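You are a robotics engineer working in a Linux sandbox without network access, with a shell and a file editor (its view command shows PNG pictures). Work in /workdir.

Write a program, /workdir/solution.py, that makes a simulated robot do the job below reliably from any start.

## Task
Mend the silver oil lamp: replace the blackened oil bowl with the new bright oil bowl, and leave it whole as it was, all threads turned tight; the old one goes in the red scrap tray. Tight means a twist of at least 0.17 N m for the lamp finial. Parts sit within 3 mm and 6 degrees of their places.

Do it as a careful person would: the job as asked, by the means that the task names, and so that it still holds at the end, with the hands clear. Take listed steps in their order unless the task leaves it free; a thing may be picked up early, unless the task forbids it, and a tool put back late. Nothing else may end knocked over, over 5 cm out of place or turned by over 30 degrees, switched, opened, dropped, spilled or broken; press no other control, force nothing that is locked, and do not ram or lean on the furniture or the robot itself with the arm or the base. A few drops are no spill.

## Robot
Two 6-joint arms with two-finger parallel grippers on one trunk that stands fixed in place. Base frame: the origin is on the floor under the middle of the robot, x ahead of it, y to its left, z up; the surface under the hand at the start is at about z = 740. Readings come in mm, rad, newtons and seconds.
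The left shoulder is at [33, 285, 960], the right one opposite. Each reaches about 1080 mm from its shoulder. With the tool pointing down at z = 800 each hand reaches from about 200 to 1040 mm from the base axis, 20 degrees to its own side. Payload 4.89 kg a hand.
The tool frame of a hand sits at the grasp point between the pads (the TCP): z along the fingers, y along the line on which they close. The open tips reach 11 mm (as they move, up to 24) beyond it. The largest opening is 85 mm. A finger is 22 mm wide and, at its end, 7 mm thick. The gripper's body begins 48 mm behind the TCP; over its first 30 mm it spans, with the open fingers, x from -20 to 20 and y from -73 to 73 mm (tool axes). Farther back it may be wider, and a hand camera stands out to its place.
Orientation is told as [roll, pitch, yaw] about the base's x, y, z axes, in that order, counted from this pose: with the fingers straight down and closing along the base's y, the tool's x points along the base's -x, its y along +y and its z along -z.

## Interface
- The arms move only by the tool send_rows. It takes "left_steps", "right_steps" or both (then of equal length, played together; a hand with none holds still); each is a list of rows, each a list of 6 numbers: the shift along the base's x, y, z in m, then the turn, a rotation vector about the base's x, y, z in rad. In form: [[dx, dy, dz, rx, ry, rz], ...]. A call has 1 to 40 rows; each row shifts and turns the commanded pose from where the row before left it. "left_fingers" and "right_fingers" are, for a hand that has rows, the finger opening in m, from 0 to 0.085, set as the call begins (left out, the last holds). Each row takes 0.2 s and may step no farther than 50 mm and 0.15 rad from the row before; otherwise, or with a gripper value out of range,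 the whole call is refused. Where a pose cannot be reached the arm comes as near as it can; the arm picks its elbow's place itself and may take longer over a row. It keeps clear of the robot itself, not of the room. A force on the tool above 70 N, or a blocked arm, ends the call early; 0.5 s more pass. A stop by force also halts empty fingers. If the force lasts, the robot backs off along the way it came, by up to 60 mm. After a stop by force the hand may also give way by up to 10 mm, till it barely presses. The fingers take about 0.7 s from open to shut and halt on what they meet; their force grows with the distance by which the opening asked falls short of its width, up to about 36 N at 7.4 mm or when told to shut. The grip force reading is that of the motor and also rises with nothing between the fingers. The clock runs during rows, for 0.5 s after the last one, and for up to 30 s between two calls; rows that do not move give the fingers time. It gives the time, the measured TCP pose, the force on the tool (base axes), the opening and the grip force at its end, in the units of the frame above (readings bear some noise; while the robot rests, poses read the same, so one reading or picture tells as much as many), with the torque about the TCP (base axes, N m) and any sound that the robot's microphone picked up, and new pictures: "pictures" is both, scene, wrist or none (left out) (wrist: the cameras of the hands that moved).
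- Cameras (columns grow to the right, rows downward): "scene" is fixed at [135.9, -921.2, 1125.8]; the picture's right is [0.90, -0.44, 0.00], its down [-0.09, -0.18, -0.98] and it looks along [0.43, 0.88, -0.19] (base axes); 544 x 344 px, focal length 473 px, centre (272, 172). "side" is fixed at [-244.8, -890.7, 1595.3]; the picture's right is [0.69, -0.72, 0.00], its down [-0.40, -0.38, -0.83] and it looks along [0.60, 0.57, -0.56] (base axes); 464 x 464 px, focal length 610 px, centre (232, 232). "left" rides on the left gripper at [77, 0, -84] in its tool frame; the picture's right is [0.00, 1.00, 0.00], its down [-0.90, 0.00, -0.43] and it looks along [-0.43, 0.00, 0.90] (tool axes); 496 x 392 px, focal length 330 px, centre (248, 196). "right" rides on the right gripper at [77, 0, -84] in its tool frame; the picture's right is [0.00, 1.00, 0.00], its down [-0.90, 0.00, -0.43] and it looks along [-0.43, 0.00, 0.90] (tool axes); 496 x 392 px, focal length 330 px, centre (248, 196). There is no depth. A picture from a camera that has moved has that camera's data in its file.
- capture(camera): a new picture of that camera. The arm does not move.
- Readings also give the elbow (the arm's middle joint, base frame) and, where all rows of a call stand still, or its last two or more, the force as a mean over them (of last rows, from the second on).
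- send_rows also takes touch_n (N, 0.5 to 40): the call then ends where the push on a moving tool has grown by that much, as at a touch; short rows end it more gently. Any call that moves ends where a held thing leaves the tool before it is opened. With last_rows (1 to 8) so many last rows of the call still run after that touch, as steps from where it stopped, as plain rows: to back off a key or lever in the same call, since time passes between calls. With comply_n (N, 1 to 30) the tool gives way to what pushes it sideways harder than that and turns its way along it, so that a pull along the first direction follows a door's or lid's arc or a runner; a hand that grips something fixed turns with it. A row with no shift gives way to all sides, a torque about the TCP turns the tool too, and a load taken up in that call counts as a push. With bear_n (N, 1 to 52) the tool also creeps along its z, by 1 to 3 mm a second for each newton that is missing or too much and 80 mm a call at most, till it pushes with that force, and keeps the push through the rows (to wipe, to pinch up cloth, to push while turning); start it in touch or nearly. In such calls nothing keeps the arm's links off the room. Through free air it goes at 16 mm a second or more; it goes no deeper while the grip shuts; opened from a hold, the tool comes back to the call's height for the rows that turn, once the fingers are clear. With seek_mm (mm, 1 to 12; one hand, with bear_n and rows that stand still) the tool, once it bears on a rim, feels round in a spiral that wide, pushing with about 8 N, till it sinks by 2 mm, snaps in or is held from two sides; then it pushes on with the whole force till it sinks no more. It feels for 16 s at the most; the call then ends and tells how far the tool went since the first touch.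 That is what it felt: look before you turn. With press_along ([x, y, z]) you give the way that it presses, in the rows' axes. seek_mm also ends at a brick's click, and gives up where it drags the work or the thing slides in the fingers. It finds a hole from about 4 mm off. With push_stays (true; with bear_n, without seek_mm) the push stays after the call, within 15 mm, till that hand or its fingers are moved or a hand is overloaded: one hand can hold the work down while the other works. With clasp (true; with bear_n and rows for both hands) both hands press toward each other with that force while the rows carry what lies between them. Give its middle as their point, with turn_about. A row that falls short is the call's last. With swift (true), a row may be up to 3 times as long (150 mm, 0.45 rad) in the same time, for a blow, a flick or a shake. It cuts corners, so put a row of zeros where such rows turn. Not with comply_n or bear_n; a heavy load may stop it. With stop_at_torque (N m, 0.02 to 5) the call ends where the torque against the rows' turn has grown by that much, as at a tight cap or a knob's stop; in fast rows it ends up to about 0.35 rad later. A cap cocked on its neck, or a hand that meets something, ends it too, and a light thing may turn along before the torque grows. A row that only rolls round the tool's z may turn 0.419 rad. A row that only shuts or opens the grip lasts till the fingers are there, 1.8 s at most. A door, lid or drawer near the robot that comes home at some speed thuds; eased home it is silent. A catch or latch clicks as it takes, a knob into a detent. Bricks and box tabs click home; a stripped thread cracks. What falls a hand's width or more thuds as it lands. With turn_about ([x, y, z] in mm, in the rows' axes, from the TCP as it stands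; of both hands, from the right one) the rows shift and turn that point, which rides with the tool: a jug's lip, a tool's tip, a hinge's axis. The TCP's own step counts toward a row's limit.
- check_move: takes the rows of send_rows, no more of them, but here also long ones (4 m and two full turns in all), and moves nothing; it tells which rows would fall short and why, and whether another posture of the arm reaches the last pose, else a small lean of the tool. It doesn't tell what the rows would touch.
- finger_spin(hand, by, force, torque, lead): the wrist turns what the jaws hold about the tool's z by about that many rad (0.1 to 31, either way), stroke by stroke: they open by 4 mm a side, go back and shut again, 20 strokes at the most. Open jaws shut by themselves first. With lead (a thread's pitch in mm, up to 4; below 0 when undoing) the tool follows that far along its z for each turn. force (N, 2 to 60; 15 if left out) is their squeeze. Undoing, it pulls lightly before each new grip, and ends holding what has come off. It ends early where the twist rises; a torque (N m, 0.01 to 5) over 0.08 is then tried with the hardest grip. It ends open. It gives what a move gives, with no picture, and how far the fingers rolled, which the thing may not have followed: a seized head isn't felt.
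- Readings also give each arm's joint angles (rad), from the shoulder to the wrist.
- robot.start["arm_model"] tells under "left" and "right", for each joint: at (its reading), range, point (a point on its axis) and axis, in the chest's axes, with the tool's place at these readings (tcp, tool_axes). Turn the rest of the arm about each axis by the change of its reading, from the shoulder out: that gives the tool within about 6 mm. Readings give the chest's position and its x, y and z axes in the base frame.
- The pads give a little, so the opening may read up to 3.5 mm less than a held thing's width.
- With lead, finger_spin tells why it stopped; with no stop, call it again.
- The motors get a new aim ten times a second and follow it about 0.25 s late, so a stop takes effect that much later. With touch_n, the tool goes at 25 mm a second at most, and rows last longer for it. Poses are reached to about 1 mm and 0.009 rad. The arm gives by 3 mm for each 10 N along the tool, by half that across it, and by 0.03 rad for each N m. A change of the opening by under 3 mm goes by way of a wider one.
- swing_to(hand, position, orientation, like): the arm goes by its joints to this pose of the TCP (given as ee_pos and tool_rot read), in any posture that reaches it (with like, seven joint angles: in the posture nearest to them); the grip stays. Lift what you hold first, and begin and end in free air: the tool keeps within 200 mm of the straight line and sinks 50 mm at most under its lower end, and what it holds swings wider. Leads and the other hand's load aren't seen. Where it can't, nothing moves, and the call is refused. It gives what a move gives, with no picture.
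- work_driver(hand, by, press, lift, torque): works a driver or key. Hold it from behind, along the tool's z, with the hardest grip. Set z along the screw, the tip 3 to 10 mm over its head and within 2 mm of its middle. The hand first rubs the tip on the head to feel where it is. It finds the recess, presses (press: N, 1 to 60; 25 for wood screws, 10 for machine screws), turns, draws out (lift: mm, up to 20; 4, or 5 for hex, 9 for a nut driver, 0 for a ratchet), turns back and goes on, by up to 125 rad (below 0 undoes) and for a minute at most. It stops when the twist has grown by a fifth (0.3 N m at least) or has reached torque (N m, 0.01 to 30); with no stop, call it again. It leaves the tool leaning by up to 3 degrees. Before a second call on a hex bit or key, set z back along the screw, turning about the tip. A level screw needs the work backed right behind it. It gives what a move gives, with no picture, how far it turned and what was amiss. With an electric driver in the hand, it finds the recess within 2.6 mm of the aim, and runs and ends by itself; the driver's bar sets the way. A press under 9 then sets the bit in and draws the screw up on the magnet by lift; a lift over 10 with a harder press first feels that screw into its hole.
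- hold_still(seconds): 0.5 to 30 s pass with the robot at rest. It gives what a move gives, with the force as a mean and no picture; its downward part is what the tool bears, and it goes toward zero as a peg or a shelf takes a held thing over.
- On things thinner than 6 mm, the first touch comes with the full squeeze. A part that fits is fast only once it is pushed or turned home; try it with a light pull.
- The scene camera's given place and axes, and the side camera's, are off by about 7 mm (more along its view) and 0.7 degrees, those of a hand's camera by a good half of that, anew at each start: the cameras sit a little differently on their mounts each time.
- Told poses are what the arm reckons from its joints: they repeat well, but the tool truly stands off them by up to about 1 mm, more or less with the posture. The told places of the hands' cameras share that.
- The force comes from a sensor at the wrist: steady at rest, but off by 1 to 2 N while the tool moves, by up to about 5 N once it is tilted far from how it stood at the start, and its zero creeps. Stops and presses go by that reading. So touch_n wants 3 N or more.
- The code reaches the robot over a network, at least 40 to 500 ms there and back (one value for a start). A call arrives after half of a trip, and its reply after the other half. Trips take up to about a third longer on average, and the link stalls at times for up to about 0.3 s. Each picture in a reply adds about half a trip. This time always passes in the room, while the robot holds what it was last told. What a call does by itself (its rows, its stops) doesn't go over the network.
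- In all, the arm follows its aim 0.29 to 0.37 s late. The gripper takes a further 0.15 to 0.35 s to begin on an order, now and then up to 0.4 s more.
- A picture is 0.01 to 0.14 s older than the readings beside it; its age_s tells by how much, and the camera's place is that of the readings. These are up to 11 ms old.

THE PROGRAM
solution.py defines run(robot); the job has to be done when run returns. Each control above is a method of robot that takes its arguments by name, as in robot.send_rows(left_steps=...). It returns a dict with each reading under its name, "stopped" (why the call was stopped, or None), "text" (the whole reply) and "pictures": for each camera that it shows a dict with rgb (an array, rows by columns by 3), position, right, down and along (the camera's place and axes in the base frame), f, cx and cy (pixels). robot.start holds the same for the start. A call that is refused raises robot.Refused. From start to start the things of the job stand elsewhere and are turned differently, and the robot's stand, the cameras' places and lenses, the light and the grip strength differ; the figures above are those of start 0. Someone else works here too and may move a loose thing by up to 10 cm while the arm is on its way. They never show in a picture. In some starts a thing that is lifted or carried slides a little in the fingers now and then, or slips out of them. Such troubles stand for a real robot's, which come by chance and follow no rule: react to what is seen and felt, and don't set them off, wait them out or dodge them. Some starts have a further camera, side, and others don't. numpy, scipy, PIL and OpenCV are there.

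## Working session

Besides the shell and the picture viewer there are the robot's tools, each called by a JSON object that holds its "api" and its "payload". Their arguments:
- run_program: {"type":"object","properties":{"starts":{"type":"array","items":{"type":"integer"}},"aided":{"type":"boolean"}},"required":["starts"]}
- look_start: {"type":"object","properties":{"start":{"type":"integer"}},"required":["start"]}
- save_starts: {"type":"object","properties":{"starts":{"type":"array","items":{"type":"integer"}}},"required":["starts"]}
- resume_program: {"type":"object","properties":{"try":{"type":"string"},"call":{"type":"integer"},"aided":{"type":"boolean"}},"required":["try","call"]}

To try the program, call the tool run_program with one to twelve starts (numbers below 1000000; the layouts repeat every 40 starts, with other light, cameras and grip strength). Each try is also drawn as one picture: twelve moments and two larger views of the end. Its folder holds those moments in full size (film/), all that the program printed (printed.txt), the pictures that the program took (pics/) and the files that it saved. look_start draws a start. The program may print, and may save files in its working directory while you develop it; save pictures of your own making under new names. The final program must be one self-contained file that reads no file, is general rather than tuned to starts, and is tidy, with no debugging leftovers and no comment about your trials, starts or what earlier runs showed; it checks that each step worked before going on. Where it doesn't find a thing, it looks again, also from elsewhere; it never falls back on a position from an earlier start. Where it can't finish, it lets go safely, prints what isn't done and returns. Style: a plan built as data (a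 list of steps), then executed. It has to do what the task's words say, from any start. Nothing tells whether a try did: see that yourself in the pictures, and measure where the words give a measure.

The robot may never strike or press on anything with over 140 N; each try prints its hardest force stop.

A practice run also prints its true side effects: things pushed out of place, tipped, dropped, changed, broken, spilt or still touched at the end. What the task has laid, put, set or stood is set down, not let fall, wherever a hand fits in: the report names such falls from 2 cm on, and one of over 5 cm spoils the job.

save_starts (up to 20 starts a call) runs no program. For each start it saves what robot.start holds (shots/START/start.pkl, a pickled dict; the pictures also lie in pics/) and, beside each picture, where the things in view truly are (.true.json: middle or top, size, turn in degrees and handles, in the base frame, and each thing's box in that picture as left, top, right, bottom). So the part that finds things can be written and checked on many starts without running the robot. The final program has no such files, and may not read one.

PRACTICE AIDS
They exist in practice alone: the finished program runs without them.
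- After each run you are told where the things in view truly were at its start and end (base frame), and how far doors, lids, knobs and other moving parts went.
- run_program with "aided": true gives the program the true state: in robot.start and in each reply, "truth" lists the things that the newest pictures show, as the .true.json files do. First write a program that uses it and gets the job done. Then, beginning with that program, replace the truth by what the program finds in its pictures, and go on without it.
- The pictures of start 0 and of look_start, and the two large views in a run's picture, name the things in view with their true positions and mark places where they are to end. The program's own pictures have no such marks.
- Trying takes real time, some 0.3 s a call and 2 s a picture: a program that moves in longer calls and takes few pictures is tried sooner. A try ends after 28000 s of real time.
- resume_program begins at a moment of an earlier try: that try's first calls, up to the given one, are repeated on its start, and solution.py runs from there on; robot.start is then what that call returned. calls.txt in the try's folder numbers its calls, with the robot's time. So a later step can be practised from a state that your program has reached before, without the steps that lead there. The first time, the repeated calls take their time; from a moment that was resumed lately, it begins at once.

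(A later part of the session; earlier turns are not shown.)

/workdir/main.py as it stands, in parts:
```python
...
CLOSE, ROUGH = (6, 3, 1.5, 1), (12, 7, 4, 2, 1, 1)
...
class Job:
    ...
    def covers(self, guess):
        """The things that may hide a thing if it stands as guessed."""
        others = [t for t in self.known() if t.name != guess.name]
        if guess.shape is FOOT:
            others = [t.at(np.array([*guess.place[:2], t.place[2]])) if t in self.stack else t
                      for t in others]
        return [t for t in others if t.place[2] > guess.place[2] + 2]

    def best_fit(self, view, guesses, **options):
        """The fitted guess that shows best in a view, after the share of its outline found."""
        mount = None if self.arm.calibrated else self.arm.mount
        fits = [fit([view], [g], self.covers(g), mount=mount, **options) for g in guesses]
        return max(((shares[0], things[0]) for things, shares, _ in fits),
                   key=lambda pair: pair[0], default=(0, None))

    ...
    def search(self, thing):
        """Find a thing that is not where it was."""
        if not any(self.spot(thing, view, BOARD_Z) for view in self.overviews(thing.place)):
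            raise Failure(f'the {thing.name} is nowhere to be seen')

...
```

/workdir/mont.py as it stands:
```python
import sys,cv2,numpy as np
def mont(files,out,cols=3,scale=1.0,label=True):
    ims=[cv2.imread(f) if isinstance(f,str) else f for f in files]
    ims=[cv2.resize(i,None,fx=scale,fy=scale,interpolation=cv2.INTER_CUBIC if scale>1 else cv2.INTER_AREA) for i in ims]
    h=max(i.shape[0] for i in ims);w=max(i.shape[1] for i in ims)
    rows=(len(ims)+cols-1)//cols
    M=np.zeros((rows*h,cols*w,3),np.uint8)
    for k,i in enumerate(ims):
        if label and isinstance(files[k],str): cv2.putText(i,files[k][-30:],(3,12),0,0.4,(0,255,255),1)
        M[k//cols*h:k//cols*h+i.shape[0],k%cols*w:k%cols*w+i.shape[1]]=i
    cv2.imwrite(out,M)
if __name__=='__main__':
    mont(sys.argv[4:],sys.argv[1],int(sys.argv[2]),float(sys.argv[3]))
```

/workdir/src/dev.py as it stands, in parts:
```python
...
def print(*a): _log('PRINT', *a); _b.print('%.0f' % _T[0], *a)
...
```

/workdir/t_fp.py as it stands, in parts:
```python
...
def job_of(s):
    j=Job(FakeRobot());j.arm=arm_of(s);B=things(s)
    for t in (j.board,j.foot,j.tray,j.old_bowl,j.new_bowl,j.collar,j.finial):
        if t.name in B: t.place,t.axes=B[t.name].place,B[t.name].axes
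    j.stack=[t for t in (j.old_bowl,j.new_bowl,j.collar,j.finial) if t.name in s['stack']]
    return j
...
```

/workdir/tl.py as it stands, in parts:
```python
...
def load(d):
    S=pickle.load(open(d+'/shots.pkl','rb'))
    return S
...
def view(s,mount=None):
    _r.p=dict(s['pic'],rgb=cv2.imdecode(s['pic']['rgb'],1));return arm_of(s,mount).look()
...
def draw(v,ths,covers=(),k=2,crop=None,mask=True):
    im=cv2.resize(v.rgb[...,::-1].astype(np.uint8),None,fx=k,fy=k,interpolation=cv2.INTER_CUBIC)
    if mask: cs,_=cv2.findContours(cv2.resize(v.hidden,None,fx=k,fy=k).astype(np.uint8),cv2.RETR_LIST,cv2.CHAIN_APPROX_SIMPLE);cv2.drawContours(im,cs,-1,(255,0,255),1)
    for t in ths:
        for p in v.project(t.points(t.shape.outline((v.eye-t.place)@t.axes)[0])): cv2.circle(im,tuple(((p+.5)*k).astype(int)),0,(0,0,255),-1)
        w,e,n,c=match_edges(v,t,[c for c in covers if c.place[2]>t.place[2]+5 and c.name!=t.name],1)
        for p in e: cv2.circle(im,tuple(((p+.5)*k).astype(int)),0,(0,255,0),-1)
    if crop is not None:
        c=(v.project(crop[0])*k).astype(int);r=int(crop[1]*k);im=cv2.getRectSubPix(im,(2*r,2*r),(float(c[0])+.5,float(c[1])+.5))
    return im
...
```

{"api": "run_program", "payload": {"starts": [26,27,28,29,40,41,42,43,44,45,46,49], "aided": true}}

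```text
start 26: the program ran to its end; ended at 493 s after 274 calls; force stops 0; side effects: none; picture: runs/020_start26/film.png
truly, at the start (base frame, mm): lamp foot middle [470.0, -57.0, 846.0], turned -77.0 degrees; lamp stem middle [470.0, -57.0, 825.0], turned -77.0 degrees; bright oil bowl middle [495.0, 148.0, 769.0], turned -112.0 degrees; fluted lamp collar middle [470.0, -57.0, 914.0], turned -77.0 degrees; lamp finial middle [470.0, -57.0, 949.0], turned -77.0 degrees; blackened oil bowl middle [470.0, -57.0, 883.0], turned -77.0 degrees; scrap tray top [405.0, -210.0, 756.0], turned -90.0 degrees; lamp leaflet middle [716.0, 17.0, 873.0], turned -85.0 degrees; red scrap tray middle [405.0, -210.0, 764.0], turned -90.0 degrees; blue work t-shirt middle [599.0, 390.0, 790.0], its own corners (two of the hem, then the upper outer ends) [[556.0, 291.0, 746.0], [575.0, 324.0, 745.0], [639.0, 294.0, 774.0], [624.0, 294.0, 748.0]], the middle of its top edge [620.0, 449.0, 822.0], 13% lying open; blue work board middle [415.0, -50.0, 746.0], turned -90.0 degrees
truly, at the end (base frame, mm): lamp foot middle [471.0, -57.0, 846.0], turned -77.0 degrees; lamp stem middle [471.0, -57.0, 825.0], turned -77.0 degrees; bright oil bowl middle [470.0, -57.0, 883.0], turned -150.0 degrees; fluted lamp collar middle [470.0, -57.0, 914.0], turned -63.0 degrees; lamp finial middle [471.0, -57.0, 949.0], turned 14.0 degrees; blackened oil bowl middle [405.0, -210.0, 773.0], turned -92.0 degrees; scrap tray top [405.0, -210.0, 756.0], turned -90.0 degrees; folded blue t-shirt middle [645.0, -536.0, 769.0], turned -90.0 degrees
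281 Setback: the collar slipped out of the fingers.
493 The lamp is mended and the blackened bowl is in the scrap tray.

start 27: the program ran to its end; ended at 625 s after 271 calls; force stops 0; side effects: none; picture: runs/020_start27/film.png
truly, at the start (base frame, mm): lamp foot middle [536.0, -115.0, 846.0], turned -87.0 degrees; lamp stem middle [536.0, -115.0, 825.0], turned -87.0 degrees; bright oil bowl middle [476.0, 21.0, 769.0], turned 38.0 degrees; fluted lamp collar middle [536.0, -115.0, 914.0], turned -87.0 degrees; lamp finial middle [536.0, -115.0, 949.0], turned -87.0 degrees; blackened oil bowl middle [536.0, -115.0, 883.0], turned -87.0 degrees; scrap tray top [505.0, -260.0, 756.0], turned -90.0 degrees; red scrap tray middle [505.0, -260.0, 764.0], turned -90.0 degrees
truly, at the end (base frame, mm): lamp foot middle [537.0, -115.0, 846.0], turned -87.0 degrees; lamp stem middle [537.0, -115.0, 825.0], turned -87.0 degrees; bright oil bowl middle [538.0, -114.0, 883.0], turned 56.0 degrees; fluted lamp collar middle [538.0, -114.0, 914.0], turned -87.0 degrees; lamp finial middle [537.0, -115.0, 949.0], turned 11.0 degrees; blackened oil bowl middle [504.0, -260.0, 773.0], turned -103.0 degrees; scrap tray top [505.0, -260.0, 756.0], turned -90.0 degrees
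624 The lamp is mended and the blackened bowl is in the scrap tray.

start 28: the program ran to its end; ended at 539 s after 287 calls; force stops 0; side effects: none; picture: runs/020_start28/film.png
truly, at the start (base frame, mm): lamp foot middle [410.0, -165.0, 846.0], turned -92.0 degrees; lamp stem middle [410.0, -165.0, 825.0], turned -92.0 degrees; bright oil bowl middle [381.0, -10.0, 769.0], turned 25.0 degrees; fluted lamp collar middle [410.0, -165.0, 914.0], turned -92.0 degrees; lamp finial middle [410.0, -165.0, 949.0], turned -92.0 degrees; blackened oil bowl middle [410.0, -165.0, 883.0], turned -92.0 degrees; scrap tray top [405.0, -310.0, 756.0], turned -90.0 degrees; red scrap tray middle [405.0, -310.0, 764.0], turned -90.0 degrees; folded blue t-shirt middle [646.0, -636.0, 769.0], turned -89.0 degrees; lamp leaflet middle [706.0, -207.0, 873.0], turned -85.0 degrees; folded blue t-shirt middle [659.0, -633.0, 749.0], turned -91.0 degrees
truly, at the end (base frame, mm): lamp foot middle [410.0, -164.0, 846.0], turned -92.0 degrees; lamp stem middle [410.0, -164.0, 825.0], turned -92.0 degrees; bright oil bowl middle [410.0, -164.0, 883.0], turned -21.0 degrees; fluted lamp collar middle [411.0, -165.0, 914.0], turned -58.0 degrees; lamp finial middle [410.0, -164.0, 949.0], turned 7.0 degrees; blackened oil bowl middle [405.0, -309.0, 773.0], turned -114.0 degrees; scrap tray top [405.0, -310.0, 756.0], turned -90.0 degrees; folded blue t-shirt middle [646.0, -636.0, 769.0], turned -89.0 degrees
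285 Setback: the collar is not between the fingers.
293 Setback: the collar is not as it was last seen.
328 Setback: the collar needs a new grip.
539 The lamp is mended and the blackened bowl is in the scrap tray.

start 29: the program ran to its end; ended at 515 s after 260 calls; force stops 0; side effects: none; picture: runs/020_start29/film.png
truly, at the start (base frame, mm): lamp foot middle [340.0, -4.0, 846.0], turned -108.0 degrees; lamp stem middle [340.0, -4.0, 825.0], turned -108.0 degrees; bright oil bowl middle [520.0, 122.0, 769.0], turned 146.0 degrees; fluted lamp collar middle [340.0, -4.0, 914.0], turned -108.0 degrees; lamp finial middle [340.0, -4.0, 949.0], turned -108.0 degrees; blackened oil bowl middle [340.0, -4.0, 883.0], turned -108.0 degrees; scrap tray top [405.0, -160.0, 756.0], turned -90.0 degrees; lamp leaflet middle [709.0, 30.0, 873.0], turned -90.0 degrees; blue work t-shirt middle [599.0, 440.0, 790.0], its own corners (two of the hem, then the upper outer ends) [[556.0, 341.0, 746.0], [575.0, 374.0, 745.0], [639.0, 344.0, 774.0], [624.0, 344.0, 748.0]], the middle of its top edge [620.0, 499.0, 822.0], 13% lying open; red scrap tray middle [405.0, -160.0, 764.0], turned -90.0 degrees
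truly, at the end (base frame, mm): lamp foot middle [341.0, -5.0, 846.0], turned -109.0 degrees; lamp stem middle [341.0, -5.0, 825.0], turned -109.0 degrees; bright oil bowl middle [341.0, -5.0, 883.0], turned 108.0 degrees; fluted lamp collar middle [341.0, -4.0, 914.0], turned -109.0 degrees; lamp finial middle [341.0, -5.0, 949.0], turned -12.0 degrees; blackened oil bowl middle [406.0, -160.0, 773.0], turned -115.0 degrees; scrap tray top [405.0, -160.0, 756.0], turned -90.0 degrees; blue work t-shirt middle [599.0, 440.0, 790.0], its own corners (two of the hem, then the upper outer ends) [[556.0, 341.0, 746.0], [575.0, 374.0, 745.0], [639.0, 344.0, 774.0], [624.0, 344.0, 748.0]], the middle of its top edge [620.0, 499.0, 822.0], 13% lying open
515 The lamp is mended and the blackened bowl is in the scrap tray.

start 40: the program ran to its end; ended at 563 s after 261 calls; force stops 0; side effects: none; picture: runs/020_start40/film.png
truly, at the start (base frame, mm): lamp foot middle [433.0, -93.0, 846.0], turned -82.0 degrees; lamp stem middle [433.0, -93.0, 825.0], turned -82.0 degrees; bright oil bowl middle [640.0, 42.0, 769.0], turned -47.0 degrees; fluted lamp collar middle [433.0, -93.0, 914.0], turned -82.0 degrees; lamp finial middle [433.0, -93.0, 949.0], turned -82.0 degrees; blackened oil bowl middle [433.0, -93.0, 883.0], turned -82.0 degrees; scrap tray top [505.0, -260.0, 756.0], turned -90.0 degrees; red scrap tray middle [505.0, -260.0, 764.0], turned -90.0 degrees; blue work t-shirt middle [699.0, 341.0, 790.0], its own corners (two of the hem, then the upper outer ends) [[656.0, 242.0, 746.0], [674.0, 274.0, 745.0], [739.0, 244.0, 774.0], [724.0, 244.0, 748.0]], the middle of its top edge [720.0, 400.0, 822.0], 13% lying open
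truly, at the end (base frame, mm): lamp foot middle [435.0, -92.0, 846.0], turned -82.0 degrees; lamp stem middle [435.0, -92.0, 825.0], turned -82.0 degrees; bright oil bowl middle [435.0, -93.0, 883.0], turned -83.0 degrees; fluted lamp collar middle [434.0, -92.0, 914.0], turned -83.0 degrees; lamp finial middle [435.0, -92.0, 949.0], turned 15.0 degrees; blackened oil bowl middle [505.0, -258.0, 773.0], turned -105.0 degrees; scrap tray top [505.0, -260.0, 756.0], turned -90.0 degrees
562 The lamp is mended and the blackened bowl is in the scrap tray.

start 41: the program ran to its end; ended at 629 s after 285 calls; force stops 0; side effects: none; picture: runs/020_start41/film.png
truly, at the start (base frame, mm): lamp foot middle [428.0, -153.0, 846.0], turned -66.0 degrees; lamp stem middle [428.0, -153.0, 825.0], turned -66.0 degrees; bright oil bowl middle [517.0, -2.0, 769.0], turned -29.0 degrees; fluted lamp collar middle [428.0, -153.0, 914.0], turned -66.0 degrees; lamp finial middle [428.0, -153.0, 949.0], turned -66.0 degrees; blackened oil bowl middle [428.0, -153.0, 883.0], turned -66.0 degrees; scrap tray top [505.0, -310.0, 756.0], turned -90.0 degrees; red scrap tray middle [505.0, -310.0, 764.0], turned -90.0 degrees
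truly, at the end (base frame, mm): lamp foot middle [429.0, -154.0, 846.0], turned -67.0 degrees; lamp stem middle [429.0, -154.0, 825.0], turned -67.0 degrees; bright oil bowl middle [430.0, -153.0, 883.0], turned -67.0 degrees; fluted lamp collar middle [430.0, -153.0, 914.0], turned -70.0 degrees; lamp finial middle [429.0, -154.0, 949.0], turned 35.0 degrees; blackened oil bowl middle [504.0, -311.0, 773.0], turned -95.0 degrees; scrap tray top [505.0, -310.0, 756.0], turned -90.0 degrees
261 Setback: the blackened bowl slipped out of the fingers.
284 Setback: the blackened bowl slipped out of the fingers.
628 The lamp is mended and the blackened bowl is in the scrap tray.

start 42: the program ran to its end; ended at 550 s after 266 calls; force stops 0; side effects: none; picture: runs/020_start42/film.png
truly, at the start (base frame, mm): lamp foot middle [330.0, -13.0, 846.0], turned -75.0 degrees; lamp stem middle [330.0, -13.0, 825.0], turned -75.0 degrees; bright oil bowl middle [465.0, -62.0, 769.0], turned 9.0 degrees; fluted lamp collar middle [330.0, -13.0, 914.0], turned -75.0 degrees; lamp finial middle [330.0, -13.0, 949.0], turned -75.0 degrees; blackened oil bowl middle [330.0, -13.0, 883.0], turned -75.0 degrees; scrap tray top [405.0, -210.0, 756.0], turned -90.0 degrees; red scrap tray middle [405.0, -210.0, 764.0], turned -90.0 degrees
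truly, at the end (base frame, mm): lamp foot middle [331.0, -12.0, 846.0], turned -75.0 degrees; lamp stem middle [331.0, -12.0, 825.0], turned -75.0 degrees; bright oil bowl middle [331.0, -12.0, 883.0], turned -3.0 degrees; fluted lamp collar middle [331.0, -12.0, 914.0], turned -86.0 degrees; lamp finial middle [331.0, -12.0, 949.0], turned 29.0 degrees; blackened oil bowl middle [406.0, -210.0, 773.0], turned -108.0 degrees; scrap tray top [405.0, -210.0, 756.0], turned -90.0 degrees; folded blue t-shirt middle [645.0, -536.0, 769.0], turned -90.0 degrees
550 The lamp is mended and the blackened bowl is in the scrap tray.

start 43: the program ran to its end; ended at 523 s after 268 calls; force stops 0; side effects: none; picture: runs/020_start43/film.png
truly, at the start (base frame, mm): lamp foot middle [340.0, 29.0, 846.0], turned -141.0 degrees; lamp stem middle [340.0, 29.0, 825.0], turned -141.0 degrees; bright oil bowl middle [501.0, 107.0, 769.0], turned 78.0 degrees; fluted lamp collar middle [340.0, 29.0, 914.0], turned -141.0 degrees; lamp finial middle [340.0, 29.0, 949.0], turned -141.0 degrees; blackened oil bowl middle [340.0, 29.0, 883.0], turned -141.0 degrees; scrap tray top [405.0, -210.0, 756.0], turned -90.0 degrees; red scrap tray middle [405.0, -210.0, 764.0], turned -90.0 degrees; lamp leaflet middle [751.0, -58.0, 873.0], turned -89.0 degrees; blue work board middle [415.0, -50.0, 746.0], turned -90.0 degrees
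truly, at the end (base frame, mm): lamp foot middle [340.0, 30.0, 846.0], turned -141.0 degrees; lamp stem middle [340.0, 30.0, 825.0], turned -141.0 degrees; bright oil bowl middle [340.0, 30.0, 883.0], turned 76.0 degrees; fluted lamp collar middle [340.0, 30.0, 914.0], turned -142.0 degrees; lamp finial middle [340.0, 30.0, 949.0], turned -34.0 degrees; blackened oil bowl middle [405.0, -210.0, 773.0], turned -173.0 degrees; scrap tray top [405.0, -210.0, 756.0], turned -90.0 degrees; folded blue t-shirt middle [645.0, -536.0, 769.0], turned -90.0 degrees
523 The lamp is mended and the blackened bowl is in the scrap tray.

start 44: the program ran to its end; ended at 535 s after 276 calls; force stops 0; side effects: none; picture: runs/020_start44/film.png
truly, at the start (base frame, mm): lamp foot middle [364.0, 85.0, 846.0], turned -90.0 degrees; lamp stem middle [364.0, 85.0, 825.0], turned -90.0 degrees; bright oil bowl middle [533.0, 78.0, 769.0], turned -93.0 degrees; fluted lamp collar middle [364.0, 85.0, 914.0], turned -90.0 degrees; lamp finial middle [364.0, 85.0, 949.0], turned -90.0 degrees; blackened oil bowl middle [364.0, 85.0, 883.0], turned -90.0 degrees; scrap tray top [419.0, -81.0, 756.0], turned 134.0 degrees; lamp leaflet middle [757.0, -44.0, 873.0], turned -100.0 degrees; red scrap tray middle [419.0, -81.0, 764.0], turned 134.0 degrees; blue work t-shirt middle [599.0, 440.0, 790.0], its own corners (two of the hem, then the upper outer ends) [[556.0, 341.0, 746.0], [575.0, 374.0, 745.0], [639.0, 344.0, 774.0], [624.0, 344.0, 748.0]], the middle of its top edge [620.0, 499.0, 822.0], 13% lying open
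truly, at the end (base frame, mm): lamp foot middle [365.0, 85.0, 846.0], turned -90.0 degrees; lamp stem middle [365.0, 85.0, 825.0], turned -90.0 degrees; bright oil bowl middle [365.0, 85.0, 883.0], turned -90.0 degrees; fluted lamp collar middle [365.0, 85.0, 914.0], turned -87.0 degrees; lamp finial middle [365.0, 85.0, 949.0], turned 21.0 degrees; blackened oil bowl middle [419.0, -81.0, 773.0], turned -99.0 degrees; scrap tray top [419.0, -81.0, 756.0], turned 134.0 degrees; blue work t-shirt middle [599.0, 440.0, 790.0], its own corners (two of the hem, then the upper outer ends) [[556.0, 341.0, 746.0], [575.0, 374.0, 745.0], [639.0, 344.0, 774.0], [624.0, 344.0, 748.0]], the middle of its top edge [620.0, 499.0, 822.0], 13% lying open
261 Setback: the bright bowl is not between the fingers.
534 The lamp is mended and the blackened bowl is in the scrap tray.

start 45: the program ran to its end; ended at 552 s after 274 calls; force stops 0; side effects: none; picture: runs/020_start45/film.png
truly, at the start (base frame, mm): lamp foot middle [388.0, -52.0, 846.0], turned -95.0 degrees; lamp stem middle [388.0, -52.0, 825.0], turned -95.0 degrees; bright oil bowl middle [525.0, 21.0, 769.0], turned -72.0 degrees; fluted lamp collar middle [388.0, -52.0, 914.0], turned -95.0 degrees; lamp finial middle [388.0, -52.0, 949.0], turned -95.0 degrees; blackened oil bowl middle [388.0, -52.0, 883.0], turned -95.0 degrees; scrap tray top [405.0, -210.0, 756.0], turned -90.0 degrees; lamp leaflet middle [749.0, 40.0, 873.0], turned -82.0 degrees; blue work board middle [415.0, -50.0, 746.0], turned -90.0 degrees
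truly, at the end (base frame, mm): lamp foot middle [389.0, -51.0, 846.0], turned -95.0 degrees; lamp stem middle [389.0, -51.0, 825.0], turned -95.0 degrees; bright oil bowl middle [388.0, -51.0, 883.0], turned -95.0 degrees; fluted lamp collar middle [389.0, -51.0, 914.0], turned -95.0 degrees; lamp finial middle [389.0, -51.0, 949.0], turned 14.0 degrees; blackened oil bowl middle [405.0, -208.0, 773.0], turned -115.0 degrees; scrap tray top [405.0, -210.0, 756.0], turned -90.0 degrees; folded blue t-shirt middle [645.0, -536.0, 769.0], turned -90.0 degrees
552 The lamp is mended and the blackened bowl is in the scrap tray.

start 46: the program ran to its end; ended at 515 s after 268 calls; force stops 0; side effects: none; picture: runs/020_start46/film.png
truly, at the start (base frame, mm): lamp foot middle [447.0, -61.0, 846.0], turned -72.0 degrees; lamp stem middle [447.0, -61.0, 825.0], turned -72.0 degrees; bright oil bowl middle [505.0, 124.0, 769.0], turned 12.0 degrees; fluted lamp collar middle [447.0, -61.0, 914.0], turned -72.0 degrees; lamp finial middle [447.0, -61.0, 949.0], turned -72.0 degrees; blackened oil bowl middle [447.0, -61.0, 883.0], turned -72.0 degrees; scrap tray top [405.0, -210.0, 756.0], turned -90.0 degrees; folded blue t-shirt middle [646.0, -536.0, 769.0], turned -89.0 degrees; folded blue t-shirt middle [659.0, -533.0, 749.0], turned -91.0 degrees
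truly, at the end (base frame, mm): lamp foot middle [448.0, -61.0, 846.0], turned -72.0 degrees; lamp stem middle [448.0, -61.0, 825.0], turned -72.0 degrees; bright oil bowl middle [448.0, -60.0, 883.0], turned 0.0 degrees; fluted lamp collar middle [448.0, -61.0, 914.0], turned -56.0 degrees; lamp finial middle [448.0, -61.0, 949.0], turned 15.0 degrees; blackened oil bowl middle [405.0, -210.0, 773.0], turned -87.0 degrees; scrap tray top [405.0, -210.0, 756.0], turned -90.0 degrees; folded blue t-shirt middle [646.0, -536.0, 769.0], turned -89.0 degrees
298 Setback: the collar is not between the fingers.
515 The lamp is mended and the blackened bowl is in the scrap tray.

start 49: the program ran to its end; ended at 668 s after 289 calls; force stops 0; side effects: none; picture: runs/020_start49/film.png
truly, at the start (base frame, mm): lamp foot middle [803.0, 35.0, 846.0], turned -34.0 degrees; lamp stem middle [803.0, 35.0, 825.0], turned -34.0 degrees; bright oil bowl middle [926.0, 175.0, 769.0], turned -5.0 degrees; fluted lamp collar middle [803.0, 35.0, 914.0], turned -34.0 degrees; lamp finial middle [803.0, 35.0, 949.0], turned -34.0 degrees; blackened oil bowl middle [803.0, 35.0, 883.0], turned -34.0 degrees; scrap tray top [1001.0, -74.0, 756.0], turned -45.0 degrees
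truly, at the end (base frame, mm): lamp foot middle [803.0, 34.0, 846.0], turned -35.0 degrees; lamp stem middle [803.0, 34.0, 825.0], turned -35.0 degrees; bright oil bowl middle [803.0, 34.0, 883.0], turned -35.0 degrees; fluted lamp collar middle [803.0, 34.0, 914.0], turned -49.0 degrees; lamp finial middle [803.0, 34.0, 949.0], turned 74.0 degrees; blackened oil bowl middle [1006.0, -68.0, 773.0], turned -44.0 degrees; scrap tray top [1001.0, -74.0, 756.0], turned -45.0 degrees; wooden cloth tray middle [608.0, 672.0, 750.0], turned 45.0 degrees
409 Setback: the collar is not between the fingers.
668 The lamp is mended and the blackened bowl is in the scrap tray.
```

```bash
cd /workdir && python3 st.py 020; cat > sb.py <<'E'
import sys,re,glob
for d in sorted(glob.glob('runs/%s_start*'%sys.argv[1]),key=lambda d:int(d.split('start')[1])):
    L=open(d+'/log.txt').read().split('\n')
    for i,l in enumerate(L):
        if 'Setback' in l or 'Stopped:' in l:
            k={'collar':'col','bright':'new','blackened':'old','finial':'fin','lamp':'foot','tray':'tray'}
            k=next((v for n,v in k.items() if n in l),'foot')
            def tr(rng):
                out=[]
                for j in rng:
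                    m=re.search(k+r' [-\d,]+ y-?\d+ t\d+',L[j]) if 'PIC' in L[j] else None
                    if m: out.append(m.group(0))
                return out
            print(d[9:],l.strip()[:70],'| before',tr(range(i,-1,-1))[:2][::-1],'after',tr(range(i,len(L)))[:1])
            if 'slipped' in l:
                j=max(j for j in range(i) if '>recover' in L[j]);print('     ',L[j-1][:200])
E
python3 sb.py 020
```

```text
26 seek 0 Tz [['0.15', '0.17', '0.23', '0.3']] side 3.3 Fz -1.4 7.9 F21.6 C24.4 C23.3 O31.8 O30.6 N32. N32. C24.6 C24.6 C24.8 F24.2 F23.9
27 seek 0 Tz [['0.14', '0.16', '0.23', '0.24']] side 4.1 Fz -2.4 8.8 F22.2 C24.3 C24.5 O32. O32. N32.5 N32.4 C24.9 C25. F24.6 F24.9
28 seek 0 Tz [['0.16', '0.18', '0.23', '0.27']] side 3.3 Fz -1.7 11.4 F22.7 C24.7 C23.9 O32.3 O31.9 N32. N32. C25.8 C25.8 C24.4 C24.4 F24.3 F24.3
29 seek 0 Tz [['0.19', '0.21', '0.23', '0.3']] side 3.5 Fz -1.8 10.1 F22.5 C24.5 C24.4 O32. O32. N32. N31.8 C25.1 C25.1 F25.1 F25.3
40 seek 0 Tz [['0.19', '0.2', '0.24', '0.29']] side 2.9 Fz -1.5 9.5 F22.2 C24.7 C24.5 O32.2 O31.5 N32.2 N32.1 C24.6 C24.6 F24.8 F24.3
41 seek 0 Tz [['0.18', '0.2', '0.23', '0.27']] side 3.8 Fz -2.2 9.6 F21.3 C25. C24.3 O31.9 O32.3 O32.2 O32.3 N31.6 N31.5 C24.5 C24.7 F24.6 F24.5
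42 seek 0 Tz [['0.14', '0.17', '0.2', '0.27']] side 4.3 Fz -1.6 7.9 F21.2 C24.9 C24.1 O31.8 O31.4 N32.2 N32.1 C23.8 C25.4 C28.8 F24.1 F23.8
43 seek 0 Tz [['0.17', '0.17', '0.22', '0.25']] side 4.2 Fz -1.3 7.7 F21.6 C24.8 C24. O32.3 O31.8 N32.9 N32.9 C24.8 C24.7 F24.9 F24.8
44 seek 0 Tz [['0.14', '0.17', '0.23', '0.26']] side 2.6 Fz -1.6 9.9 F21.5 C24.4 C24.1 O32.3 O31.8 N32.2 N31.9 C25. C25. F24.8 F24.8
45 seek 0 Tz [['0.16', '0.19', '0.22', '0.25']] side 3.3 Fz -1.2 7.9 F18. C24.9 C24.7 O32.1 O37.5 N32.5 N32.7 C24.8 C24.9 F24.3 F25.1
46 seek 0 Tz [['0.18', '0.2', '0.25', '0.25']] side 3.5 Fz -2.4 9.0 F21.7 C25.1 C25.2 O32. O31.9 N32. N31.9 C25. C25. F24.2 F24.
49 seek 0 Tz [['0.2', '0.22', '0.22', '0.28']] side 4.2 Fz -2.9 5.8 F22.1 C24.7 C24.4 O33.3 O33.4 N31.5 N31.3 C24.3 C24. F24.5 F24.4
start26 280.6 PRINT Setback: the collar slipped out of the fingers. | before ['col 341,119,752 y-46 t0', 'col 344,116,752 y-40 t0'] after ['col 344,116,752 y-40 t0']
       277.3  #151 r 7 [ 0.   0.  80.5] 0.00 -> [340.9 118.9 854.6] j7 0.00 F [-0.1  0.4  0.3] Tz 0.01 w 0.0 stopped in row 7 (right hand): the held thing left the tool; the commanded pose is now the measur
start28 285.1 PRINT Setback: the collar is not between the fingers. | before ['col 494,91,752 y-54 t0', 'col 498,142,752 y-70 t0'] after ['col 498,142,752 y-70 t0']
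start28 293.1 PRINT Setback: the collar is not as it was last seen. | before ['col 498,142,752 y-70 t0', 'col 498,142,752 y-70 t0'] after ['col 498,142,752 y-70 t0']
start28 328.3 PRINT Setback: the collar needs a new grip. | before ['col 303,-56,831 y-125 t0', 'col 324,-40,752 y-124 t0'] after ['col 324,-40,752 y-124 t0']
start41 261.1 PRINT Setback: the blackened bowl slipped out of the fingers. | before ['old 429,-154,866 y-66 t0', 'old 429,-154,866 y-66 t0'] after ['old 428,-154,866 y-72 t0']
       259.2  #117 r 21 [  0.   0. 101.] 0.00 touch_n=4.5 -> [ 428.1 -153.8  949.5] j7 -0.00 F [-1.1  0.1 -0.7] Tz 0.0 w 5.7 stopped in row 13 (right hand): the force on the tool changed by as much as was a
start41 284.3 PRINT Setback: the blackened bowl slipped out of the fingers. | before ['old 428,-154,866 y-72 t0', 'old 428,-154,866 y-72 t0'] after ['old 428,-154,866 y-73 t0']
       282.3  #127 r 21 [  0.   0. 101.] 0.00 touch_n=4.5 -> [ 427.6 -153.9  976.5] j7 -0.00 F [ 1.4  0.  -0.2] Tz 0.0 w 0.0 stopped in row 19 (right hand): the held thing left the tool; the commanded pose 
start44 261.0 PRINT Setback: the bright bowl is not between the fingers. | before ['new 533,78,752 y-93 t0', 'new 520,150,752 y-73 t0'] after ['new 520,150,752 y-73 t0']
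start46 298.5 PRINT Setback: the collar is not between the fingers. | before ['col 352,132,752 y-50 t0', 'col 305,68,752 y-35 t0'] after ['col 305,68,752 y-35 t0']
start49 408.9 PRINT Setback: the collar is not between the fingers. | before ['col 771,200,752 y-24 t0', 'col 711,219,752 y-30 t0'] after ['col 711,219,752 y-30 t0']
```

```bash
cd /workdir && awk '$1>=284 && $1<=329' runs/020_start28/log.txt | cut -c1-175; echo; awk '$1>=250 && $1<=285' runs/020_start41/log.txt | cut -c1-175
```

```text
 285.1   #153 r 20 [  0.    0.  -80.5] 0.00 touch_n=4.5 -> [494.6  90.1 776.1] j7 -0.29 F [ 0.  -0.3  0.2] Tz -0.01 w 44.9
 285.1   #154 PIC 28 foot 410,-165,752 y-92 t0; new 410,-165,866 y-20 t0; col 498,142,752 y-70 t0; fin 504,-59,752 y-162 t0; old 405,-310,756 y-114 t0; tray 405,-310,752 y-90 
 285.1   <best_fit (0.01, collar [498.7  94.1 752. ] y127.3 t0.0)
 285.1   <best_fit (0.47, collar [499.  141.6 752. ] y127.3 t0.0)
 285.1   <best_fit (0.59, collar [490.4 156.  767.3] y77.4 t90.0)
 285.1 PRINT Setback: the collar is not between the fingers.
 285.1 >carry collar to_rod
 285.1  >pick collar [490.4 156.  767.3] y77.4 t90.0 None
 288.6   #155 r 6 [ 0.   0.  80.5] 0.00 -> [494.6  90.1 856.9] j7 -0.29 F [ 0.2 -0.3  0.4] Tz -0.01 w 44.9
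 293.1   #156 r 19 [10.4 62.4  0. ] 1.96 fingers=0.0448 -> [505.1 152.8 857.1] j7 -2.19 F [-0.4 -0.5  0.5] Tz -0.01 w 44.9
 293.1   #157 PIC 29 foot 410,-165,752 y-92 t0; new 410,-165,866 y-20 t0; col 498,142,752 y-70 t0; fin 504,-59,752 y-162 t0; old 405,-310,756 y-114 t0; tray 405,-310,752 y-90 
 293.1   <best_fit (0.12, collar [487.1 154.6 767.3] y84.6 t90.0)
 293.1   <best_fit (0.71, collar [498.5 141.  752. ] y77.4 t0.0)
 293.1 PRINT Setback: the collar is not as it was last seen.
 293.1 >carry collar to_rod
 293.1  >pick collar [498.5 141.  752. ] y77.4 t0.0 None
 297.1   #158 r 14 [ -5.6 -29.9   0. ] -1.30 fingers=0.0448 -> [499.  122.8 857.2] j7 -0.96 F [ 0.2 -0.9 -1.2] Tz 0.01 w 44.9
 297.1   #159 PIC 30 foot 410,-165,752 y-92 t0; new 410,-165,866 y-20 t0; col 498,142,752 y-70 t0; fin 504,-59,752 y-162 t0; old 405,-310,756 y-114 t0; tray 405,-310,752 y-90 
 297.1   <best_fit (0.68, collar [498.9 140.9 752. ] y77.4 t0.0)
 297.1   <best_fit (0.68, collar [498.9 140.9 752. ] y77.4 t0.0)
 297.1   <best_fit (0.44, collar [497.7 172.3 763.5] y2.0 t69.9)
 301.5   #160 r 4 [ 0.3 -0.4  0. ] 0.00 -> [499.9 122.2 857.2] j7 -0.97 F [-0.2 -0.9 -0.7] Tz -0.01 w 44.9
 306.2   #161 r 20 [ -0.7  16.  -78.8] 0.00 touch_n=4.5 -> [498.9 138.4 777.6] j7 -0.95 F [ 0.  -0.7 -0.8] Tz 0.0 w 44.9
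 306.2   #162 PIC 31 foot 410,-165,752 y-92 t0; new 410,-165,866 y-20 t0; col 498,142,752 y-70 t0; fin 504,-59,752 y-162 t0; old 405,-310,756 y-114 t0; tray 405,-310,752 y-90 
 306.2   <best_fit (0.69, collar [498.8 141.1 752. ] y77.4 t0.0)
 306.2   <best_fit (0.69, collar [498.8 141.1 752. ] y77.4 t0.0)
 306.2   <best_fit (0.32, collar [500.1 156.4 767.3] y-4.5 t90.0)
 311.6   #163 r 3 [0. 0. 0.] 0.00 fingers=0.0 -> [498.9 138.3 777.7] j7 -0.95 F [-0.2 -0.9 -0.1] Tz 0.01 w 30.4
 311.6   #164 PIC 32 foot 410,-165,752 y-92 t0; new 410,-165,866 y-20 t0; col 498,142,752 y-70 t0; fin 504,-59,752 y-162 t0; old 405,-310,756 y-114 t0; tray 405,-310,752 y-90 
 311.6   <best_fit (0.80, collar [498.8 141.1 752. ] y77.4 t0.0)
 311.6  HOLD collar [ 2.2  0.  25.8] [-19.4  -0.  -98.1]
 313.8  #165 r 7 [  0.8 -16.   78.8] 0.00 -> [499.9 122.2 856.6] j7 -0.97 F [ 0.  -0.9 -1.1] Tz 0.0 w 30.4
 313.8  >to_rod
 313.8   >enter_rod
 313.8   <enter_rod False
 313.8   >enter_rod
 313.8   <enter_rod False
 313.8   >enter_rod
 313.8   <enter_rod False
 313.8   >to_board
 317.5    #166 r 15 [-197.9 -179.9    0. ] -0.95 -> [301.6 -58.1 857.2] j7 0.00 F [-0.8 -1.4 -0.8] Tz 0.04 w 30.4
 317.5    #167 PIC 33 foot 410,-165,752 y-92 t0; new 410,-165,866 y-20 t0; col 303,-56,831 y-125 t0; fin 504,-59,752 y-162 t0; old 405,-310,756 y-114 t0; tray 405,-310,752 y-9
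 317.5     <best_fit (0.90, collar [303.9 -56.3 831.5] y23.1 t0.2)
 317.5     <best_fit (0.90, collar [303.4 -56.8 831.9] y23.1 t0.2)
 317.5    HOLD collar [ 2.2  0.  25.8] [-19.4  -0.  -98.1]
 317.5    <study_hold True
 317.5    >set_down [324. -40. 752.]
 319.6     #168 r 5 [20.1 16.3  0. ] 0.00 -> [321.7 -41.5 856.7] j7 0.01 F [-0.8 -0.6 -1.1] Tz 0.02 w 30.4
 324.9     #169 r 28 [  0.   0. -87.] 0.00 touch_n=3.5 -> [321.9 -41.8 778. ] j7 0.00 F [-0.7 -0.9 -0.6] Tz 0.01 w 30.4 stopped in row 24 (right hand): the force on the tool c
 326.4     #170 r 2 [0. 0. 0.] 0.00 fingers=0.0448 -> [321.9 -41.8 778. ] j7 0.00 F [-0.8 -1.2 -0.9] Tz 0.0 w 45.2
 328.3     #171 r 6 [-12.2  -9.7  79. ] 0.00 -> [309.4 -51.1 857.1] j7 0.01 F [-0.1 -1.  -1.1] Tz 0.01 w 45.2
 328.3     #172 PIC 34 foot 410,-165,752 y-92 t0; new 410,-165,866 y-20 t0; col 324,-40,752 y-124 t0; fin 504,-59,752 y-162 t0; old 405,-310,756 y-114 t0; tray 405,-310,752 y-
 328.3     <best_fit (0.81, collar [323.9 -40.  752. ] y23.1 t0.0)
 328.3 PRINT Setback: the collar needs a new grip.
 328.3 >carry collar to_rod
 328.3  >pick collar [323.9 -40.  752. ] y23.1 t0.0 None

 251.3   #113 r 25 [   0.    0. -106.] 0.00 touch_n=4.5 -> [ 427.8 -153.5  898.5] j7 0.00 F [ 0.4 -0.3 -0.2] Tz 0.0 w 37.7
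 251.3   #114 PIC 19 foot 429,-154,752 y-66 t0; new 517,-2,752 y-29 t0; col 434,109,752 y-8 t0; fin 585,-141,752 y-79 t0; old 429,-154,866 y-66 t0; tray 505,-310,752 y-90 t0;
 251.3   <best_fit (1.00, lamp [ 427.8 -153.9  752. ] y90.0 t0.0)
 253.3   #115 r 2 [ 0.4 -0.3  0. ] 0.00 -> [ 428.2 -153.8  897.9] j7 -0.00 F [-0.6 -0.6  0.1] Tz 0.0 w 37.7
 255.8   #116 r 3 [0. 0. 0.] 0.00 fingers=0.0 -> [ 428.3 -153.8  897.9] j7 -0.00 F [-0.3 -0.5 -0.4] Tz 0.0 w 23.7
 255.8  HOLD blackened bowl [-0.1 -0.  31.9] [  -0.1    0.5 -100. ]
 259.2  #117 r 21 [  0.   0. 101.] 0.00 touch_n=4.5 -> [ 428.1 -153.8  949.5] j7 -0.00 F [-1.1  0.1 -0.7] Tz 0.0 w 5.7 stopped in row 13 (right hand): the force on the tool ch
 259.2  >recover blackened bowl [ 428.2 -153.7  917.6] y149.0 t0.1
 261.1   #118 r 2 [0. 0. 0.] 0.00 fingers=0.0376 -> [ 428.  -153.8  949.5] j7 -0.00 F [-0.4  0.2 -0.8] Tz 0.0 w 38.0
 261.1 PRINT Setback: the blackened bowl slipped out of the fingers.
 261.1 >carry old_bowl to_tray
 261.1  >pick blackened bowl [ 428.5 -154.   866. ] y149.0 t0.0 [ 502.1 -319.6  752. ]
 263.4   #119 r 5 [ 0.   0.  54.5] 0.00 -> [ 427.9 -153.9 1004.4] j7 -0.00 F [-0.4  0.4 -1.8] Tz 0.0 w 38.0
 265.2   #120 r 4 [-0.5  0.1  0. ] -0.00 fingers=0.0376 -> [ 427.9 -153.9 1004.3] j7 -0.00 F [ 0.4  0.3 -1.3] Tz 0.0 w 38.0
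 266.4   #121 r 1 [0. 0. 0.] 0.00 touch_n=4.5 -> [ 427.9 -153.9 1004.3] j7 -0.00 F [ 0.5  0.2 -1. ] Tz 0.0 w 38.0
 266.4   #122 PIC 20 foot 429,-153,752 y-66 t0; new 517,-2,752 y-29 t0; col 434,109,752 y-8 t0; fin 585,-141,752 y-79 t0; old 428,-154,866 y-72 t0; tray 505,-310,752 y-90 t0;
 266.4   <best_fit (1.00, lamp [ 427.3 -153.8  752. ] y90.0 t0.0)
 266.4    <best_fit (0.83, blackened bowl [ 427.6 -154.   866. ] y143.0 t0.0)
 266.4   <sits_on_rod True
 268.9   #123 r 4 [0.2 0.1 0. ] 0.00 -> [ 427.9 -153.9 1004.3] j7 -0.00 F [ 0.5  0.  -1.1] Tz 0.0 w 38.0
 275.0   #124 r 25 [   0.    0. -106.] 0.00 touch_n=4.5 -> [ 428.1 -153.9  898.2] j7 -0.00 F [-0.7  0.5 -0.1] Tz 0.02 w 38.0
 275.0   #125 PIC 21 foot 429,-153,752 y-66 t0; new 517,-2,752 y-29 t0; col 434,109,752 y-8 t0; fin 585,-141,752 y-79 t0; old 428,-154,866 y-72 t0; tray 505,-310,752 y-90 t0;
 275.0   <best_fit (0.99, lamp [ 427.6 -154.1  752. ] y90.0 t0.0)
 277.7   #126 r 3 [0. 0. 0.] 0.00 fingers=0.0 -> [ 428.1 -153.9  898.3] j7 -0.00 F [-0.6  1.  -0.3] Tz 0.01 w 23.1
 277.7  HOLD blackened bowl [-0.1 -0.  32.3] [  -0.1    0.5 -100. ]
 282.3  #127 r 21 [  0.   0. 101.] 0.00 touch_n=4.5 -> [ 427.6 -153.9  976.5] j7 -0.00 F [ 1.4  0.  -0.2] Tz 0.0 w 0.0 stopped in row 19 (right hand): the held thing left the 
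 282.3  >recover blackened bowl [ 427.7 -153.8  944.2] y143.0 t0.1
 284.3   #128 r 2 [0. 0. 0.] 0.00 fingers=0.0376 -> [ 427.6 -153.8  976.4] j7 -0.00 F [ 0.6  0.4 -0.4] Tz 0.01 w 38.0
 284.3 PRINT Setback: the blackened bowl slipped out of the fingers.
 284.3 >carry old_bowl to_tray
 284.3  >pick blackened bowl [ 428.3 -154.1  866. ] y143.0 t0.0 [ 502.1 -319.6  752. ]
```

```bash
cd /workdir && cat > mg.py <<'E'
import sys,re,glob,collections,numpy as np
R=collections.defaultdict(list);pairs=[]
for d in sorted(sum((glob.glob('runs/%s_start*'%r) for r in sys.argv[1:]),[])):
    import pickle
    S=pickle.load(open(d+'/shots.pkl','rb'))
    T=open(d+'/log.txt').read().split(' PIC ')[1:]
    for s,blk in zip(S,T):
        f=re.findall(r'<best_fit \(([\d.]+), ([a-z ]+?) \[.*? t([\d.]+)\)',blk)
        w=[x for x in s['where'] if x not in('w','look','<genexpr>','perform','run')][-2:]
        best={}
        for sh,n,t in f:
            k=(n,float(t)>60);best[k]=max(best.get(k,0),float(sh))
        for (n,l),sh in best.items():
            if l: pairs.append((round(sh-best.get((n,False),0),2),n,best.get((n,False)),sh,d[5:],blk.split()[0],w[-1]))
            else: R[('/'.join(w),n)].append((sh,d[5:]+':'+blk.split()[0]))
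for k,v in sorted(R.items()):
    v.sort();print(k,len(v),'median %.2f'%v[len(v)//2][0],v[:3])
print(len(pairs));[print(p) for p in sorted(pairs)[::-1][:8]]
E
python3 mg.py 017 020; awk 'length>100{print FILENAME": "FNR": "length}' src/[abc]_*.py
```

```text
('calibrate/hover', 'lamp') 25 median 1.00 [(0.98, '017_start19:1'), (0.98, '020_start43:1'), (0.98, '020_start49:18')]
('carry/pick', 'blackened bowl') 3 median 0.56 [(0.54, '017_start21:23'), (0.56, '017_start25:23'), (0.63, '020_start49:23')]
('carry/pick', 'bright bowl') 23 median 0.96 [(0.66, '020_start43:23'), (0.67, '017_start24:23'), (0.7, '017_start17:23')]
('carry/pick', 'collar') 27 median 0.76 [(0.47, '020_start28:28'), (0.69, '020_start28:31'), (0.72, '020_start49:32')]
('carry/pick', 'finial') 22 median 0.72 [(0.46, '017_start24:32'), (0.53, '020_start42:33'), (0.55, '017_start17:32')]
('carry/pick', 'lamp') 43 median 1.00 [(0.97, '020_start43:19'), (0.99, '020_start28:19'), (0.99, '020_start41:21')]
('carry/to_board', 'collar') 22 median 0.89 [(0.67, '020_start41:16'), (0.81, '020_start27:16'), (0.84, '017_start20:16')]
('carry/to_board', 'finial') 22 median 0.80 [(0.71, '020_start45:12'), (0.72, '017_start23:12'), (0.75, '017_start24:12')]
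('carry/to_rod', 'bright bowl') 22 median 0.66 [(0.54, '017_start21:30'), (0.59, '020_start40:26'), (0.59, '020_start43:26')]
('enter_rod/hover', 'bright bowl') 22 median 0.89 [(0.77, '020_start26:25'), (0.78, '017_start18:25'), (0.81, '017_start22:25')]
('enter_rod/hover', 'collar') 22 median 0.89 [(0.54, '017_start22:30'), (0.56, '020_start27:30'), (0.58, '020_start26:34')]
('enter_rod/hover', 'finial') 22 median 0.83 [(0.74, '020_start45:34'), (0.77, '020_start42:35'), (0.78, '020_start43:34')]
('enter_rod/hover', 'lamp') 66 median 1.00 [(0.85, '017_start21:29'), (0.92, '020_start43:25'), (0.97, '017_start18:25')]
('inspect/hover', 'bright bowl') 22 median 0.68 [(0.52, '020_start42:43'), (0.54, '020_start43:42'), (0.56, '020_start26:46')]
('inspect/hover', 'finial') 22 median 0.83 [(0.74, '020_start42:43'), (0.75, '020_start28:50'), (0.75, '020_start40:42')]
('inspect/hover', 'lamp') 22 median 1.00 [(0.99, '020_start29:42'), (1.0, '017_start16:42'), (1.0, '017_start17:42')]
('pick/calibrate', 'lamp') 9 median 1.00 [(0.98, '017_start25:19'), (0.98, '017_start25:20'), (0.99, '020_start49:19')]
('pick/close_on', 'bright bowl') 22 median 0.86 [(0.67, '020_start43:24'), (0.68, '017_start20:24'), (0.7, '020_start26:24')]
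('pick/close_on', 'collar') 24 median 0.84 [(0.8, '020_start28:32'), (0.81, '020_start29:29'), (0.82, '020_start26:29')]
('pick/close_on', 'finial') 22 median 0.65 [(0.47, '020_start42:34'), (0.55, '020_start40:33'), (0.57, '017_start24:33')]
('pick/hover', 'blackened bowl') 24 median 0.84 [(0.75, '020_start26:18'), (0.76, '017_start21:22'), (0.79, '017_start18:18')]
('pick/hover', 'bright bowl') 23 median 0.99 [(0.81, '020_start43:22'), (0.91, '020_start26:22'), (0.94, '020_start42:22')]
('pick/hover', 'collar') 28 median 0.78 [(0.68, '020_start28:30'), (0.71, '020_start28:29'), (0.72, '020_start26:27')]
('pick/hover', 'finial') 22 median 0.83 [(0.66, '020_start42:32'), (0.72, '020_start26:35'), (0.78, '020_start43:31')]
('pick/hover', 'lamp') 46 median 1.00 [(0.98, '017_start25:22'), (0.99, '017_start21:22'), (0.99, '020_start28:14')]
('recover/seek_fallen', 'collar') 1 median 0.74 [(0.74, '020_start26:30')]
('screw_down/grip_finial', 'lamp') 132 median 1.00 [(0.99, '017_start17:40'), (0.99, '017_start19:36'), (0.99, '020_start28:48')]
('survey/overviews', 'blackened bowl') 22 median 0.87 [(0.71, '020_start29:0'), (0.75, '020_start41:0'), (0.84, '017_start17:0')]
('survey/overviews', 'bright bowl') 22 median 0.98 [(0.91, '017_start20:0'), (0.93, '020_start29:0'), (0.93, '020_start45:0')]
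('survey/overviews', 'scrap tray') 24 median 0.85 [(0.5, '020_start46:1'), (0.59, '020_start46:0'), (0.69, '020_start49:0')]
('take_aim/calibrate', 'lamp') 66 median 1.00 [(0.8, '020_start45:2'), (0.82, '020_start46:4'), (0.83, '020_start26:2')]
('tighten/grip_finial', 'lamp') 22 median 1.00 [(0.99, '017_start22:41'), (0.99, '020_start49:47'), (1.0, '017_start16:41')]
('to_board/set_down', 'collar') 23 median 0.79 [(0.73, '020_start26:17'), (0.73, '020_start29:17'), (0.74, '020_start41:17')]
('to_board/set_down', 'finial') 22 median 0.82 [(0.72, '020_start43:13'), (0.74, '020_start42:13'), (0.75, '020_start46:15')]
('to_rod/slide_along_rod', 'collar') 1 median 0.62 [(0.62, '020_start42:31')]
('to_rod/to_board', 'collar') 1 median 0.90 [(0.9, '020_start28:33')]
('to_tray/hover', 'blackened bowl') 22 median 0.99 [(0.61, '017_start21:24'), (0.64, '017_start25:24'), (0.65, '020_start49:24')]
('to_tray/hover', 'scrap tray') 22 median 0.75 [(0.46, '020_start40:20'), (0.49, '017_start17:20'), (0.5, '017_start23:20')]
('to_tray/set_down', 'blackened bowl') 22 median 0.99 [(0.87, '020_start45:21'), (0.88, '020_start43:21'), (0.93, '017_start20:21')]
('unscrew/grip_finial', 'lamp') 154 median 1.00 [(0.93, '020_start43:6'), (0.94, '020_start43:5'), (0.95, '020_start43:10')]
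14
(0.12, 'collar', 0.47, 0.59, '020_start28', '28', 'pick')
(0.07, 'finial', 0.46, 0.53, '017_start24', '32', 'pick')
(0.01, 'finial', 0.66, 0.67, '020_start42', '32', 'hover')
(0.01, 'finial', 0.6, 0.61, '020_start26', '36', 'pick')
(-0.05, 'finial', 0.53, 0.48, '020_start42', '33', 'pick')
(-0.1, 'finial', 0.62, 0.52, '020_start45', '32', 'pick')
(-0.12, 'finial', 0.66, 0.54, '017_start18', '32', 'pick')
(-0.13, 'finial', 0.68, 0.55, '017_start23', '32', 'pick')
src/a_see.py: 281: 101
src/c_job.py: 289: 102
```

```bash
cd /workdir && cat > t_wk.py <<'E'
from t_fp import *
ims=[]
for a in sys.argv[1:]:
    d,i,n=a.split(':');S=load('runs/'+d);i=int(i);s=S[i];v=view(s);j=job_of(s);j.arm.calibrated=True
    t=getattr(j,n);sh,f=j.best_fit(v,[t],reaches=ROUGH);print(a,'%.2f'%sh,f.place,j.best_fit(v,[t])[0])
    im=draw(v,[f],j.covers(f),k=3,crop=None if n=='tray' else (f.middle,70))
    ims.append(cv2.resize(im,(500,500*im.shape[0]//im.shape[1]),interpolation=cv2.INTER_AREA))
cv2.imwrite('v/wk.png',np.vstack([np.hstack(ims[i:i+3]) for i in range(0,len(ims),3)]))
E
sed -i 's/cv2.circle(im,tuple(((p+.5)\*k).astype(int)),0,/cv2.circle(im,tuple(((p+.5)*k).astype(int)),k-2+2*(t.shape is TRAY),/g' tl.py
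python3 t_wk.py 017_start24:32:finial 020_start42:33:finial 017_start17:32:finial 020_start40:20:tray 017_start17:20:tray 020_start46:1:tray; python3 - <<'E'
import re,glob
for d in sorted(glob.glob('/workdir/runs/01[69]_start*')):
    out=[]
    for blk in open(d+'/log.txt').read().split(' PIC ')[1:]:
        m=re.search(r'fin [-\d,]+ y-?\d+ t(\d+)',blk.split('\n')[0])
        if not m or int(m.group(1))<80: continue
        f=re.findall(r'<best_fit \(([\d.]+), finial \[.*? t([\d.]+)\)',blk)
        st=[float(a) for a,t in f if float(t)<5];ly=[float(a) for a,t in f if float(t)>90]
        if st: out.append((max(st),max(ly,default=None)))
    print(d[-11:],out)
E
```

```text
017_start24:32:finial 0.46 [492.3 -33.4 752. ] 0.46296296296296297
020_start42:33:finial 0.53 [353.  136.6 752. ] 0.49537037037037035
017_start17:32:finial 0.54 [500.7 -44.2 752. ] 0.5462962962962963
020_start40:20:tray 0.83 [ 504.3 -259.8  752. ] 0.264
017_start17:20:tray 0.80 [ 404.2 -209.8  752. ] 0.2831858407079646
016_start21 [(0.36, 0.92)]
016_start23 [(0.47, 0.88)]
016_start24 [(0.41, 0.72)]
016_start26 [(0.71, None), (0.39, 0.95)]
016_start27 [(0.36, 0.84)]
019_start23 [(0.0, None), (0.62, None), (0.3, 0.77)]
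019_start24 [(0.36, 0.76)]
019_start27 [(0.0, None), (0.62, None), (0.38, 0.85)]
019_start29 [(0.0, None), (0.42, 0.76)]
019_start41 [(0.42, 0.47), (0.23, 0.92)]Traceback (most recent call last):
  File "/workdir/t_wk.py", line 5, in <module>
    t=getattr(j,n);sh,f=j.best_fit(v,[t],reaches=ROUGH);print(a,'%.2f'%sh,f.place,j.best_fit(v,[t])[0])
                        ~~~~~~~~~~^^^^^^^^^^^^^^^^^^^^^
  File "/workdir/main.py", line 632, in best_fit
    fits = [fit([view], [g], self.covers(g), mount=mount, **options) for g in guesses]
                             ~~~~~~~~~~~^^^
  File "/workdir/main.py", line 627, in covers
    return [t for t in others if t.place[2] > guess.place[2] + 2]
                                              ~~~~~~~~~~~^^^
TypeError: 'NoneType' object is not subscriptable
```

View /workdir/v/wk.png

```text
The path /workdir/v/wk.png does not exist. Please provide a valid path.
```

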